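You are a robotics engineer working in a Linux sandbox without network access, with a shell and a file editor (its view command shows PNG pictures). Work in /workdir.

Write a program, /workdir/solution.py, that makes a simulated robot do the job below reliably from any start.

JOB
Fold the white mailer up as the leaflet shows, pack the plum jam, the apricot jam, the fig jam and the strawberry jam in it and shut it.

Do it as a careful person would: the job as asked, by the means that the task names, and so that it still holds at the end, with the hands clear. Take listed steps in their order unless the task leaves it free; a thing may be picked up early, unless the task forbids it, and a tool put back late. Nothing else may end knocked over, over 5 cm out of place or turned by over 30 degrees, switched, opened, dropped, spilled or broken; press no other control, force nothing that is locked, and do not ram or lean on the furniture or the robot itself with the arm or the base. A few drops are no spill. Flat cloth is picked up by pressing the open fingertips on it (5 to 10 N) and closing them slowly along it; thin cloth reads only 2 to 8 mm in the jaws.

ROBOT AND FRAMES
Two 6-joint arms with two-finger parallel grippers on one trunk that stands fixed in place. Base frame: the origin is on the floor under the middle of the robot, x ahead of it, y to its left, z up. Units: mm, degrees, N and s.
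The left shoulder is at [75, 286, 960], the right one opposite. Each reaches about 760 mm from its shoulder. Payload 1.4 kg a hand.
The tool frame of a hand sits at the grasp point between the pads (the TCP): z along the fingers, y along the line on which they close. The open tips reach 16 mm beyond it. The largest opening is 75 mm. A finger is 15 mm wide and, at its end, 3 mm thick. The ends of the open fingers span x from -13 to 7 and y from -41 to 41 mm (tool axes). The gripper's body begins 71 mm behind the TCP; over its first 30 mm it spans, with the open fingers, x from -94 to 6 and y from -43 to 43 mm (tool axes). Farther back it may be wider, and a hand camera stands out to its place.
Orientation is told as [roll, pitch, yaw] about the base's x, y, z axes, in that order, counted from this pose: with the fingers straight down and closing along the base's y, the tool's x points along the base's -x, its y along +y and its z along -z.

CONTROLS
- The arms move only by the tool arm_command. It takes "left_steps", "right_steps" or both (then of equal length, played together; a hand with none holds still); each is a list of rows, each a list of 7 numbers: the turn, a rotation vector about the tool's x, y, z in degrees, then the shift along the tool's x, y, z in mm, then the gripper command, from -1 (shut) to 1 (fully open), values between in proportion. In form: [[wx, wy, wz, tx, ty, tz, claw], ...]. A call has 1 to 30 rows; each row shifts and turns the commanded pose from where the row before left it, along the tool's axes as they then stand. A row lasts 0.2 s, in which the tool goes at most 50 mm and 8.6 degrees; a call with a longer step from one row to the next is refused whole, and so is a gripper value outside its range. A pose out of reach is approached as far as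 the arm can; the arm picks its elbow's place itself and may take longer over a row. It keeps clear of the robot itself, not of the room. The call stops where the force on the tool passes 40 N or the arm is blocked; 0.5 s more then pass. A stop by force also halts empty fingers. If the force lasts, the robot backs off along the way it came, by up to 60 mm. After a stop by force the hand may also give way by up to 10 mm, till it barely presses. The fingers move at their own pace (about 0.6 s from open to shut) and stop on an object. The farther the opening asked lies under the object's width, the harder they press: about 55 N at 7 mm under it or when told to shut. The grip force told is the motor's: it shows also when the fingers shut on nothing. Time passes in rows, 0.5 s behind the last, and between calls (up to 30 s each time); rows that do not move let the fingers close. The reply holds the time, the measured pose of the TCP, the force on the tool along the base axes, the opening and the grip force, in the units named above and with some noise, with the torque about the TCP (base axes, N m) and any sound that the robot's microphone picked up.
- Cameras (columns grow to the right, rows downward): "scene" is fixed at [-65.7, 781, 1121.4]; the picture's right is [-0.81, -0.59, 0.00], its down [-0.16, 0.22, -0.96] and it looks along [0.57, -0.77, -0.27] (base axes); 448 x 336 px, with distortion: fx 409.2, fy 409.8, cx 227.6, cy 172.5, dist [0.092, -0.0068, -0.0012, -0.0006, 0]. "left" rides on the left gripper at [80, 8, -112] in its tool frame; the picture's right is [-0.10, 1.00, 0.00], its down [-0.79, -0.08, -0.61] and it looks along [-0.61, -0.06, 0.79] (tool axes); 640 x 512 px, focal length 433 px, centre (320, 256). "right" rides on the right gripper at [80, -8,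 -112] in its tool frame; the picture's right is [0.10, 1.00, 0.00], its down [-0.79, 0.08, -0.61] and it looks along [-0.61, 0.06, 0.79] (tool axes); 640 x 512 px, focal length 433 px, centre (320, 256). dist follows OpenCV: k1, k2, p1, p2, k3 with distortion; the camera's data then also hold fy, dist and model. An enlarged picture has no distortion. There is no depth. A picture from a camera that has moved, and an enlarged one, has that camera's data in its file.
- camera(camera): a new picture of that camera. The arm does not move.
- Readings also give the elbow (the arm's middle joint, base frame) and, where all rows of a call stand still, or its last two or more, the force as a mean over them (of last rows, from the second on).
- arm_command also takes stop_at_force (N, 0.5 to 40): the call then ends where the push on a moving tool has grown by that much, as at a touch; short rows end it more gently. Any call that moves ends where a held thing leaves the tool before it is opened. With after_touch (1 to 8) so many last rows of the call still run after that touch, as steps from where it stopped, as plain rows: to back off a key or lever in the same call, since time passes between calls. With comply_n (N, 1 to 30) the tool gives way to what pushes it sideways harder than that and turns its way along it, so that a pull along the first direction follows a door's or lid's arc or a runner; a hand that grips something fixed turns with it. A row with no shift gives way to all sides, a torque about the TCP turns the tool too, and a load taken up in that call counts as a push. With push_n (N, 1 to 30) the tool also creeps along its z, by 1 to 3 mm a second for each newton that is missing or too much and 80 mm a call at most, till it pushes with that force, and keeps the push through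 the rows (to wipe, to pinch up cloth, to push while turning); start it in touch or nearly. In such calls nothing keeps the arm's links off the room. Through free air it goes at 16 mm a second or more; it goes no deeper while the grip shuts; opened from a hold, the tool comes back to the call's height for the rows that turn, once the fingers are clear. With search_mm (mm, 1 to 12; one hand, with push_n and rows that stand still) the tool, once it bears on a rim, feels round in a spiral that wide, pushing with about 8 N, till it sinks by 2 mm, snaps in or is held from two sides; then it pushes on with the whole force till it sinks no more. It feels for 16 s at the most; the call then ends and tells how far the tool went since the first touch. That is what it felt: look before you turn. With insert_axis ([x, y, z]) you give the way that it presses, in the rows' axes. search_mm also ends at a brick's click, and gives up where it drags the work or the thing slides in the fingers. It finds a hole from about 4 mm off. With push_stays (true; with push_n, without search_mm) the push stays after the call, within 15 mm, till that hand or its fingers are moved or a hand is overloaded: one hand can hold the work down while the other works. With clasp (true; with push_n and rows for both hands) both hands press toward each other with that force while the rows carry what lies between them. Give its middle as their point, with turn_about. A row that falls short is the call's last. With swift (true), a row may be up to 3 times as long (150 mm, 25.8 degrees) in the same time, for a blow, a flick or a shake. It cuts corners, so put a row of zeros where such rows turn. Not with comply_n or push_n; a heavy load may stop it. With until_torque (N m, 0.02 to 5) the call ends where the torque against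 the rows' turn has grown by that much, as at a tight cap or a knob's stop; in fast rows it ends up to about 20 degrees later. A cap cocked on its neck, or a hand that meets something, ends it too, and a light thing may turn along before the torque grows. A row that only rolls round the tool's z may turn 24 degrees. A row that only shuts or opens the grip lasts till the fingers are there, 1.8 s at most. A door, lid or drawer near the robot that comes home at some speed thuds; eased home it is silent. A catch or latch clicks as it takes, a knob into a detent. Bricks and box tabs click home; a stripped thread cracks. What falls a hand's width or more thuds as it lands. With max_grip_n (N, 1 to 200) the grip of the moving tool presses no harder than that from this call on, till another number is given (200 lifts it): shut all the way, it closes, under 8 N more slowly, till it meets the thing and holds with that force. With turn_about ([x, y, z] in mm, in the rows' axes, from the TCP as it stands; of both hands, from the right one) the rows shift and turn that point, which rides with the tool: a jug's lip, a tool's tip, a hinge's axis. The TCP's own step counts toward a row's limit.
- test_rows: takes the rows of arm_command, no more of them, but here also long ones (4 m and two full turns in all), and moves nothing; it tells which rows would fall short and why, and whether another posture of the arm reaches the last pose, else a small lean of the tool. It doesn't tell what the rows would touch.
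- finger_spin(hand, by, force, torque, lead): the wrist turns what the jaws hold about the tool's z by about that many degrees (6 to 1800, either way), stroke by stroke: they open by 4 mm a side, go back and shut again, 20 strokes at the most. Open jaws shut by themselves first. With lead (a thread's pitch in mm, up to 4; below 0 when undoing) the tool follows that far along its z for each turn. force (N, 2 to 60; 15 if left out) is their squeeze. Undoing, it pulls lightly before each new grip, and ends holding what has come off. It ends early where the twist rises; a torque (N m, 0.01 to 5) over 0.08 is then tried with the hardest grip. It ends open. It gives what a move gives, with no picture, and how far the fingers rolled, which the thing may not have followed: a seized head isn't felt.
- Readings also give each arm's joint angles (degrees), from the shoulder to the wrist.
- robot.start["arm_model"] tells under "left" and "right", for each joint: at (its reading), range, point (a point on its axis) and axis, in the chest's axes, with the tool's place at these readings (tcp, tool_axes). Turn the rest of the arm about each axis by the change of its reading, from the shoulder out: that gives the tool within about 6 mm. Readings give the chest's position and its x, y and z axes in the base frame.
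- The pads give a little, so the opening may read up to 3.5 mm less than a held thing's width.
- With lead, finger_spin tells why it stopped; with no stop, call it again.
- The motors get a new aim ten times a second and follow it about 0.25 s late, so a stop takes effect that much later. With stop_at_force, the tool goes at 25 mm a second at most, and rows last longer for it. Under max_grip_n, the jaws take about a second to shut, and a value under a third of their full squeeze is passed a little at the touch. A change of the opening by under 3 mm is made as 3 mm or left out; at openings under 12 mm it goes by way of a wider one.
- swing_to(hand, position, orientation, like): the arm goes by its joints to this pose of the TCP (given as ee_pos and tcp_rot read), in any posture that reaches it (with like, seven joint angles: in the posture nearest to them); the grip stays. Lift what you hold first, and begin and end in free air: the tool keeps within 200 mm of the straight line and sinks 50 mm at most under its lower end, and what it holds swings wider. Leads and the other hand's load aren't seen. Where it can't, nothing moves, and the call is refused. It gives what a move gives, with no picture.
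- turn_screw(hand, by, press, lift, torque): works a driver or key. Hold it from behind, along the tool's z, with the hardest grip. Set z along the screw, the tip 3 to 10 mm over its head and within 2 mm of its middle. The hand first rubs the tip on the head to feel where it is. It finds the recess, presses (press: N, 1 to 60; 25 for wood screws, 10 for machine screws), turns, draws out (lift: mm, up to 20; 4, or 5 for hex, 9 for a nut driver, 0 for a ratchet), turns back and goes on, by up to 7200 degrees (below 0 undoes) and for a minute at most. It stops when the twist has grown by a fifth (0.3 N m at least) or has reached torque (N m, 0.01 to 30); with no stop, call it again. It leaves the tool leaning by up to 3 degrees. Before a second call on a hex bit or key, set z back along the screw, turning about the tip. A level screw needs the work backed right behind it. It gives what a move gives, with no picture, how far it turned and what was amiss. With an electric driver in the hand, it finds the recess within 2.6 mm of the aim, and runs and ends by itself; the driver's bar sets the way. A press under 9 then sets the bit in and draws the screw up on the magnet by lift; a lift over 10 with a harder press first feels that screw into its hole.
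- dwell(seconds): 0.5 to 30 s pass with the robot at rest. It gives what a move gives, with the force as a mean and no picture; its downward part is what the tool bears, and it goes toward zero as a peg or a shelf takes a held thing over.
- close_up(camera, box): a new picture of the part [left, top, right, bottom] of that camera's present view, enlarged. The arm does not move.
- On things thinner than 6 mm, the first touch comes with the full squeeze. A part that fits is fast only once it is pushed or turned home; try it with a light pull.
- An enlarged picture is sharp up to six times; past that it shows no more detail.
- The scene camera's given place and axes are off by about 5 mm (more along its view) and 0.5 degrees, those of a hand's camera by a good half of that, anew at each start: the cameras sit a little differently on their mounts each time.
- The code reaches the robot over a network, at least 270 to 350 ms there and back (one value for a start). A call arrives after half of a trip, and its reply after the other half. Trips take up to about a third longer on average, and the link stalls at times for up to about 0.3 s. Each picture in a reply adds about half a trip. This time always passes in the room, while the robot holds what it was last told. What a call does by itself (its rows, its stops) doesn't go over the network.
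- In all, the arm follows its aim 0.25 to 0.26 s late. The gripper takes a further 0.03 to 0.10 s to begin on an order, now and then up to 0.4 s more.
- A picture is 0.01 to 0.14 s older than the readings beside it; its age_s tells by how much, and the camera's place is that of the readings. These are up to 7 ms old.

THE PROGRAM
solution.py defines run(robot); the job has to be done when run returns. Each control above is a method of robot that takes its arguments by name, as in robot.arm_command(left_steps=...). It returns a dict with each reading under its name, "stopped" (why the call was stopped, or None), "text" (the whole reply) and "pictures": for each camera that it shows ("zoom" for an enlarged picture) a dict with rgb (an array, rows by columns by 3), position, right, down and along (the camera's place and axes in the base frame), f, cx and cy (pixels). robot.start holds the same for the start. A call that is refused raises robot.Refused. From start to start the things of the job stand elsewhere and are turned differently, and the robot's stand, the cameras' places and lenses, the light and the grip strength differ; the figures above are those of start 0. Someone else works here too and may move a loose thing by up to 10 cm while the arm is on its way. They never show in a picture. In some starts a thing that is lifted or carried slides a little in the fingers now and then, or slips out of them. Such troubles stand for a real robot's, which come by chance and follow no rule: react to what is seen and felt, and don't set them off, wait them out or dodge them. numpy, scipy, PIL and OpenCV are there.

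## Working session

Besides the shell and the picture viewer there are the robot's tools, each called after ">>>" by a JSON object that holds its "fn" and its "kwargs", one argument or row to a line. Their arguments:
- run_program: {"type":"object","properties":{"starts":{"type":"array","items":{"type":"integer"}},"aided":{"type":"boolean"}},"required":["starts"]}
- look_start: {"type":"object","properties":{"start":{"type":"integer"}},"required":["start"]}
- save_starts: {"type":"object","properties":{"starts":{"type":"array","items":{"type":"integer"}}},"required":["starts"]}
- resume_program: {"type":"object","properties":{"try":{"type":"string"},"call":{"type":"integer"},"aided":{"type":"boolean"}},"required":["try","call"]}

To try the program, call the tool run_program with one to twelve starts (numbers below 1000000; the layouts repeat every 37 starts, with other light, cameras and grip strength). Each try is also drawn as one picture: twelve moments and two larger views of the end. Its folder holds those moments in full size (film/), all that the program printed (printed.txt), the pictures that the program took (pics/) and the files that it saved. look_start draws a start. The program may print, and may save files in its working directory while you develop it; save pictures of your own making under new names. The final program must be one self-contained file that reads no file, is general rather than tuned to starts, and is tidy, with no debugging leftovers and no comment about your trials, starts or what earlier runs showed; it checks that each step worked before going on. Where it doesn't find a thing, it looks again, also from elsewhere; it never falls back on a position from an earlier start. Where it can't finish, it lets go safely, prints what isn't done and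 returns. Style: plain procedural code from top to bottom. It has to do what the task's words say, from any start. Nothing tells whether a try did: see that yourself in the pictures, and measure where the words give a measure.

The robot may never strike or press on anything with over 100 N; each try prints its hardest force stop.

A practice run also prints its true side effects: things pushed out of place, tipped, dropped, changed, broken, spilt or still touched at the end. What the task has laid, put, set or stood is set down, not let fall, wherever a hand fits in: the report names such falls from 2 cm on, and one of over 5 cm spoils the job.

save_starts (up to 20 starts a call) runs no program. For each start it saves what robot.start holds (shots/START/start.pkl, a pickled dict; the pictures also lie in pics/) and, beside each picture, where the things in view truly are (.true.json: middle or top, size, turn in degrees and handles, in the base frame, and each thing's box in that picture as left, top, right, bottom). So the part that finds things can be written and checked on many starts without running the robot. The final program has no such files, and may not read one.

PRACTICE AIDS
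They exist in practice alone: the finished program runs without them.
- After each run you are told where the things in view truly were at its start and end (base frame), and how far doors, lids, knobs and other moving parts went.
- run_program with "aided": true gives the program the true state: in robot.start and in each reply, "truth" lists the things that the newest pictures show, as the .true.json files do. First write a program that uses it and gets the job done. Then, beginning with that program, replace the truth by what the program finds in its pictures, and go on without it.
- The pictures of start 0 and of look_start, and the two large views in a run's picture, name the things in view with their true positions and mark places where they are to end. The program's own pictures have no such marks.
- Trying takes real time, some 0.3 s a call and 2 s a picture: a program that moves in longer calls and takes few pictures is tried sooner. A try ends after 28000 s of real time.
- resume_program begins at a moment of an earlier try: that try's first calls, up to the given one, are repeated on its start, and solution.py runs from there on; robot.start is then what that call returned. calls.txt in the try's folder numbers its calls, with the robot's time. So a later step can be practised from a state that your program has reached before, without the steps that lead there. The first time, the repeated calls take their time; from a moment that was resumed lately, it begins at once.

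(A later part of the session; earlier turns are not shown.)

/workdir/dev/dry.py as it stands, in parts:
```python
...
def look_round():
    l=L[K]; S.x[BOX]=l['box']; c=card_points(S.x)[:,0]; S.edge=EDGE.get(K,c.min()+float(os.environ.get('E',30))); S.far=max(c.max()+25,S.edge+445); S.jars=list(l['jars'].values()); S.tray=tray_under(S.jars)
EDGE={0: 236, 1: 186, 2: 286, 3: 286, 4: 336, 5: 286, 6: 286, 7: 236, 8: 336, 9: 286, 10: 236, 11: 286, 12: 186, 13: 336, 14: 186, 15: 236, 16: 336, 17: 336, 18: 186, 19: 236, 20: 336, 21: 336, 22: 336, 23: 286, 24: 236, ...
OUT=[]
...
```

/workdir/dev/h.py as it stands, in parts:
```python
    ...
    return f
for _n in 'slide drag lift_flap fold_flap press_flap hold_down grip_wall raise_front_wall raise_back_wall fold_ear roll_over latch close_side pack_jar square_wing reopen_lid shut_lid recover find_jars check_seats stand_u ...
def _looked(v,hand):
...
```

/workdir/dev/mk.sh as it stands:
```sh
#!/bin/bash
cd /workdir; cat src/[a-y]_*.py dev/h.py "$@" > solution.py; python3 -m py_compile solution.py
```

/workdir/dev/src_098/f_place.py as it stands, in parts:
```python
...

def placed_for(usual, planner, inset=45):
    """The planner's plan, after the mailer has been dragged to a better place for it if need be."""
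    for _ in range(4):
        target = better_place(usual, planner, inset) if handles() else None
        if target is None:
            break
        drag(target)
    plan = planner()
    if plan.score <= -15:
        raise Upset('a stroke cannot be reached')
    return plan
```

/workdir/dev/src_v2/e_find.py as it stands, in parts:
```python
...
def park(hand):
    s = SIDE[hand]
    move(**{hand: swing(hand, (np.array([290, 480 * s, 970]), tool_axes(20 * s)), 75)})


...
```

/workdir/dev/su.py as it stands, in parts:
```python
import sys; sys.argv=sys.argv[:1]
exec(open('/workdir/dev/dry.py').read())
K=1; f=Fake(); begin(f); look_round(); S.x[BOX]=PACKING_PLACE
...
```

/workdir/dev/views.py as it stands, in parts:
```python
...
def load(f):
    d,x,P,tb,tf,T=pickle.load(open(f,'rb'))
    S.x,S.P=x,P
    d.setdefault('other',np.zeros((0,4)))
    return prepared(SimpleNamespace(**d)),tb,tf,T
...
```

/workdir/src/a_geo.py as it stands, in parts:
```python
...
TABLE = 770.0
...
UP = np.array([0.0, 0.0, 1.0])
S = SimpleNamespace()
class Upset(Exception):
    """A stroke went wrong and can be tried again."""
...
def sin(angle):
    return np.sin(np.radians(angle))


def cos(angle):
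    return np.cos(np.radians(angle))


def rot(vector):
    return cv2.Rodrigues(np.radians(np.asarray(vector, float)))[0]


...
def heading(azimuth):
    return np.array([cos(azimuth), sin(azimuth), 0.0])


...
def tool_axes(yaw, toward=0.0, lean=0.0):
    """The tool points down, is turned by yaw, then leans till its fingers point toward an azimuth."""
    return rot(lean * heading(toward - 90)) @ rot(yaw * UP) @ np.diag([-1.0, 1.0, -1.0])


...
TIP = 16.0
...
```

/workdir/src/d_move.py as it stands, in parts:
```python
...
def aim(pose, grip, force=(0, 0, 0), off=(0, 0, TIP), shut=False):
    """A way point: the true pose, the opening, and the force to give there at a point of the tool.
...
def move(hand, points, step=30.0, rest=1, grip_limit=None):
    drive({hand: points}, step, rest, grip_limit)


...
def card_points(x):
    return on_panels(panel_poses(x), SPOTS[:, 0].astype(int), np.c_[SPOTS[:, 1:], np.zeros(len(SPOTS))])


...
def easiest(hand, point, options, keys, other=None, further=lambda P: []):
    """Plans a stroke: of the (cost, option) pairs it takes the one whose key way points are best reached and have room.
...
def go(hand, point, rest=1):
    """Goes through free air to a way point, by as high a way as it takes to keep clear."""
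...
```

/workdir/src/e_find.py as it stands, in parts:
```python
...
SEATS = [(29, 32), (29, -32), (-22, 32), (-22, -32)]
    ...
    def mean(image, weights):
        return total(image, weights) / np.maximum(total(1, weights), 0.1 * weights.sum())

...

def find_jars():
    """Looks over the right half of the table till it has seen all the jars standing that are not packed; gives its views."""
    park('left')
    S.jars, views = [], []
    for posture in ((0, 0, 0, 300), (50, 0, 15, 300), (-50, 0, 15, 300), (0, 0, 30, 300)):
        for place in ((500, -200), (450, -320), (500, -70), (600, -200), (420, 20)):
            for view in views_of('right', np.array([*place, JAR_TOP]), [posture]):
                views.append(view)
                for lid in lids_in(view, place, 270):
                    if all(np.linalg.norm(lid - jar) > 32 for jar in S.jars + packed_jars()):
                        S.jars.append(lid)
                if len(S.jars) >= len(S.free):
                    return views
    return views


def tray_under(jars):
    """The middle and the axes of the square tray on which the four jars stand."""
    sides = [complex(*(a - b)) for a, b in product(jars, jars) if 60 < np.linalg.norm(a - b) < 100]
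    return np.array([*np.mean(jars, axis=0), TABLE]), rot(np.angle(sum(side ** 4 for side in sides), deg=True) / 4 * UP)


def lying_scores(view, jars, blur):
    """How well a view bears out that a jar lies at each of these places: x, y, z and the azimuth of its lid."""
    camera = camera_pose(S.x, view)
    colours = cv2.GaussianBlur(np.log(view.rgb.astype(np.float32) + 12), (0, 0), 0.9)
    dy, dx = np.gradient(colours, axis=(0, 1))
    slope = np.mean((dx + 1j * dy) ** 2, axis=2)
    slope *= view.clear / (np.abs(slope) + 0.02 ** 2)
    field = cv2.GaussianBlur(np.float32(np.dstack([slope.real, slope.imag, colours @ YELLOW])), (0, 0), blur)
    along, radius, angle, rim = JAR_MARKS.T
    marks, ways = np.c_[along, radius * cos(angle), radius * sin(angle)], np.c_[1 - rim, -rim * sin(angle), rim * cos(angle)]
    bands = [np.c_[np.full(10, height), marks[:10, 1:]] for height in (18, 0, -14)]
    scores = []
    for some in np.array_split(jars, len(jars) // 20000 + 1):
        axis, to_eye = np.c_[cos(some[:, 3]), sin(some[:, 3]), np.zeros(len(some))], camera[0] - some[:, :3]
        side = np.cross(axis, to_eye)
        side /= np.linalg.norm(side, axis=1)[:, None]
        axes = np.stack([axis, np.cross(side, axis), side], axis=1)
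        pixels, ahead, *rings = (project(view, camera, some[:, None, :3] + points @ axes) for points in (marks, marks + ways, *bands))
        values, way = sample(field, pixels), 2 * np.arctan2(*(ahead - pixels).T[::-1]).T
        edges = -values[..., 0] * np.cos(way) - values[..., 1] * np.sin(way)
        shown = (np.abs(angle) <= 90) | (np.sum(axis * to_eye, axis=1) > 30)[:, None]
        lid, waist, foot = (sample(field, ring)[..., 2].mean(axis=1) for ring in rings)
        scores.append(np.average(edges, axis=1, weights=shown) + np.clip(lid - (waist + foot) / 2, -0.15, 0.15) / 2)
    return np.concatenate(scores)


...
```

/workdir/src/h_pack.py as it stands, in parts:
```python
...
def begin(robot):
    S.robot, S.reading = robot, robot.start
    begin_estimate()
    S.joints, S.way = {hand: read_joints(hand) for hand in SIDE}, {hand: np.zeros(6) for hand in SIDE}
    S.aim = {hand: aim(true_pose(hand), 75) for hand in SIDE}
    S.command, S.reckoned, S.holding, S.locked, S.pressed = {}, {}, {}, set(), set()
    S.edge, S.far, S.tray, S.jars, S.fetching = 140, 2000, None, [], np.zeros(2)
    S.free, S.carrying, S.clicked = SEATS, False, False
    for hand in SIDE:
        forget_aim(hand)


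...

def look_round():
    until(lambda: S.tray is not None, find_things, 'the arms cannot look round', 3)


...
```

View /workdir/pics/m.png

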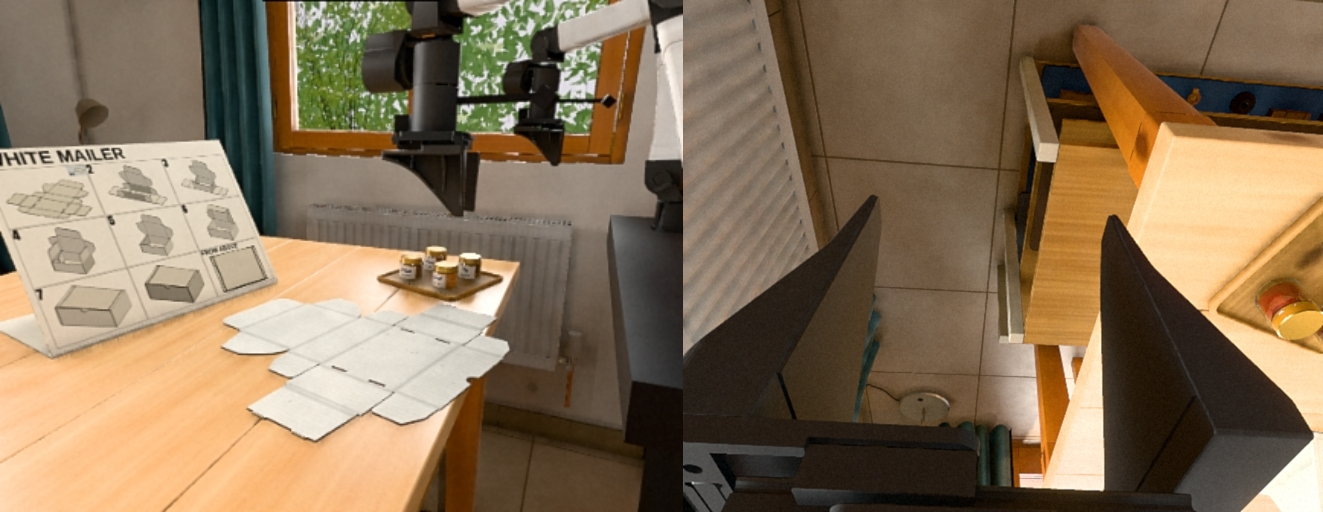

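```bash
cd /workdir && grep -a "lids\|  fit" runs/089_start138/log.txt | sed -n '14,18p;$p' | cut -c1-200; python3 - <<'E'
import pickle,glob,numpy as np
np.set_printoptions(precision=0,suppress=True,linewidth=200)
for d in sorted(glob.glob('runs/093_start*'))+['runs/089_start138']:
    f=sorted(glob.glob(d+'/cp_*.pkl'),key=lambda f:int(f.split('cp_')[1][:-4]))
    a,b=pickle.load(open(f[min(3,len(f)-1)],'rb')); T=b['T']
    if a['tray'] is None or 'jam tray' not in T: continue
    J=np.array([t['centre'][:2] for n,t in T.items() if n.endswith(' jam')]); t=T['jam tray']
    ang=np.degrees(np.arctan2(a['tray'][1][1,0],a['tray'][1][0,0]))
    th=np.radians(t['yaw']); R=np.array([[np.cos(th),-np.sin(th)],[np.sin(th),np.cos(th)]])
    print(d[5:],'tray err',a['tray'][0][:2]-t['centre'][:2],round((ang-t['yaw']+45)%90-45),'jars in tray',((J-t['centre'][:2])@R).round().astype(int).tolist())
E
```

```text
  fit 37 r [0.92]  moved [-2.  1.  0.] off [-14.  13.   2.]
  lids 52 [429.  -2.] [403. -73.] [503. -27.] true [510. -39. 799.] [435.  -9. 799.] [406. -84. 799.] [ 481. -113.  799.]
  lids 54 [ 476. -104.] true [510. -39. 799.] [435.  -9. 799.] [406. -84. 799.] [ 481. -113.  799.]
  fit 57 l [1.0]  moved [-4. -5. -1.] off [-10.  16.   1.]
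  fit 64 l [0.98]  moved [-4.  1. -1.] off [-8. 17.  1.] wL=29~1/27
  fit 253 l [0.64]  moved [0. 0. 0.] off [-11.  15.   1.] front=88~2/75WRONG feL=-40~15/-31 feR=-31~2/-21WRONG
093_start148 tray err [-4. 13.] 2 jars in tray [[-40, -39], [40, -40], [40, 40], [-40, 40]]
093_start149 tray err [16.  7.] 2 jars in tray [[-40, -39], [39, -40], [40, 40], [-40, 40]]
093_start151 tray err [-8. 14.] 2 jars in tray [[-40, -39], [40, -40], [41, 40], [-39, 41]]
093_start153 tray err [-12.  -2.] 1 jars in tray [[-40, -41], [41, -40], [40, 41], [-41, 40]]
093_start155 tray err [0. 6.] 2 jars in tray [[-41, -40], [39, -40], [39, 40], [-41, 40]]
093_start156 tray err [-6. -1.] 0 jars in tray [[-40, -40], [40, -39], [39, 40], [-40, 40]]
093_start157 tray err [-20.  11.] 2 jars in tray [[-40, -40], [39, -40], [40, 39], [-40, 40]]
093_start159 tray err [-4.  7.] 2 jars in tray [[-40, -40], [40, -41], [40, 39], [-40, 40]]
093_start167 tray err [-16. -13.] -2 jars in tray [[-40, -40], [39, -41], [40, 40], [-40, 40]]
093_start168 tray err [-5. 12.] 2 jars in tray [[-40, -40], [40, -40], [40, 40], [-40, 40]]
093_start169 tray err [6. 0.] 0 jars in tray [[-40, -40], [40, -40], [40, 40], [-40, 40]]
093_start174 tray err [10. 13.] 2 jars in tray [[-39, -40], [41, -40], [41, 40], [-39, 40]]
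089_start138 tray err [-5. 10.] 2 jars in tray [[-40, -40], [41, -40], [40, 41], [-41, 40]]
```

```bash
cd /workdir && python3 - <<'E'
p='src/f_place.py'; s=open(p).read()
s=s.replace('''def placed_for(usual, planner, inset=45):
    """The planner's plan, after the mailer has been dragged to a better place for it if need be."""
''','''def push_tray():
    """Pushes the tray a little way off, with the open fingertips at its rim."""
    middle, axes = S.tray
    azimuth = (np.degrees(np.arctan2(axes[1, 0], axes[0, 0])) + 75) % 90 - 75

    def point(lean, ahead, z):
        R = tool_axes(azimuth, azimuth, lean)
        return aim((middle + (ahead - 90) * heading(azimuth) + z * UP - R @ [-7, 0, TIP], R), 70)

    P = easiest('right', point, [(abs(lean - 30) / 5, lean) for lean in range(25, 46, 5)], lambda P: [P(-18, 90), P(-18, 20)]).point
    park('left')
    go('right', P(-18, 90))
    S.pushed = True
    move('right', [P(-18, 8), P(-18, 8), P(34, 8), P(34, 8), P(18, 8), P(10, 110)], 8)
    find_tray()


def placed_for(usual, planner, inset=45):
    """The planner's plan, after the mailer has been dragged to a better place for it, or the tray pushed off, if need be."""
''')
s=s.replace('''    plan = planner()
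    if plan.score <= -15:''','''    plan = planner()
    if plan.score < -4 and not S.pushed and cdist([S.tray[0]], card_points(S.x)).min() < 170:
        push_tray()
        return placed_for(usual, planner, inset)
    if plan.score <= -15:''')
open(p,'w').write(s)
p='src/e_find.py'; s=open(p).read()
a=s.index('def tray_under('); b=s.index('def lying_scores(')
s=s[:a]+'''def find_tray():
    """Finds the middle and the axes of the square tray from the four jars that stand on it."""
    find_jars()
    if len(S.jars) < 4:
        raise Upset('not all the jars were seen')
    sides = [complex(*(a - b)) for a, b in product(S.jars, S.jars) if 60 < np.linalg.norm(a - b) < 100]
    S.tray = np.array([*np.mean(S.jars, axis=0), TABLE]), rot(np.angle(sum(side ** 4 for side in sides), deg=True) / 4 * UP)


'''+s[b:]
open(p,'w').write(s)
p='src/h_pack.py'; s=open(p).read()
s=s.replace('''    find_jars()
    if len(S.jars) < 4:
        raise Upset('not all the jars were seen')
    S.tray = tray_under(S.jars)
''','''    find_tray()
''').replace("S.free, S.carrying, S.clicked = SEATS, False, False","S.free, S.carrying, S.clicked, S.pushed = SEATS, False, False, False")
open(p,'w').write(s)
p='dev/dry.py'; s=open(p).read()
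s=s.replace("S.jars=list(l['jars'].values()); S.tray=tray_under(S.jars)","S.jars=list(l['jars'].values()); find_tray()")
s=s.replace("def look_round():",'''def find_jars():
    if S.pushed:
        az=(np.degrees(np.arctan2(S.tray[1][1,0],S.tray[1][0,0]))+75)%90-75; S.jars=[j+30*heading(az)[:2] for j in S.jars]; OUT.append(f'PUSH{az:.0f}')
def look_round():''')
open(p,'w').write(s)
p='dev/h.py'; s=open(p).read()
s=s.replace("check_seats stand_up","check_seats push_tray stand_up")
open(p,'w').write(s)
E
dev/mk.sh && (OMP_NUM_THREADS=1 python3 dev/dry.py 27 $(seq 0 17) > /tmp/d1.txt 2>&1 & OMP_NUM_THREADS=1 python3 dev/dry.py $(seq 18 26) $(seq 28 36) > /tmp/d2.txt 2>&1; wait); cat /tmp/d1.txt /tmp/d2.txt | sed 's/>[-0-9,s]* \?/>/g' | cut -c1-220
```

```text
27 e336 f781 t1013 cpu35 >>>>[_safe r thing] PUSH-21 >>>>lid:11
0 e236 f681 t964 cpu8 >>>>>>lid:10
1 e186 f631 t950 cpu8 >>>>lid:10
2 e286 f768 t941 cpu8 >>>>>lid:10
3 e286 f769 t953 cpu8 >>>>>>lid:10
4 e336 f781 t954 cpu9 >>>>>>lid:9
5 e286 f766 t966 cpu16 >>>>>>>lid:10
6 e286 f758 t962 cpu9 fold_fl:4 >>>>>>lid:10
7 e236 f687 t950 cpu36 >>>>>>lid:10
8 e336 f791 t972 cpu10 >>>>>>lid:9
9 e286 f787 t950 cpu11 >>>>>>lid:10
10 e236 f720 t942 cpu7 >>>>>lid:10
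11 e286 f743 t949 cpu11 >>>>>>lid:10
12 e186 f645 t959 cpu7 >>>>>lid:10
13 e336 f781 t954 cpu8 >>>>>>lid:9
14 e186 f654 t956 cpu8 >>>>>lid:10
15 e236 f752 t940 cpu8 >>>>>lid:10
16 e336 f781 t960 cpu9 >>>>>>lid:9
17 e336 f781 t940 cpu12 >>>>>lid:9
18 e186 f631 t952 cpu11 >>>>>lid:10
19 e236 f681 t956 cpu9 >>>>>>lid:10
20 e336 f781 t943 cpu10 >>>>>lid:9
21 e336 f781 t974 cpu11 >>>>>>>lid:9
22 e336 f781 t954 cpu9 >>>>>>lid:9
23 e286 f731 t944 cpu8 >>>>>lid:10
24 e236 f681 t929 cpu10 >>>>lid:10
25 e236 f695 t928 cpu8 >>>>lid:10
26 e236 f681 t969 cpu8 >>>>>>lid:10
28 e336 f781 t941 cpu10 >>>>>lid:9
29 e286 f731 t942 cpu9 >>>>>lid:10
30 e336 f797 t954 cpu12 >>>>>>lid:9
31 e336 f781 t937 cpu10 >>>>>lid:9
32 e336 f781 t960 cpu11 >>>>>>lid:9
33 e286 f773 t955 cpu9 >>>>>>lid:10
34 e286 f731 t939 cpu12 >>>>>lid:10
35 e286 f731 t940 cpu10 >>>>>lid:10
36 e286 f747 t947 cpu9 >>>>>lid:10
```

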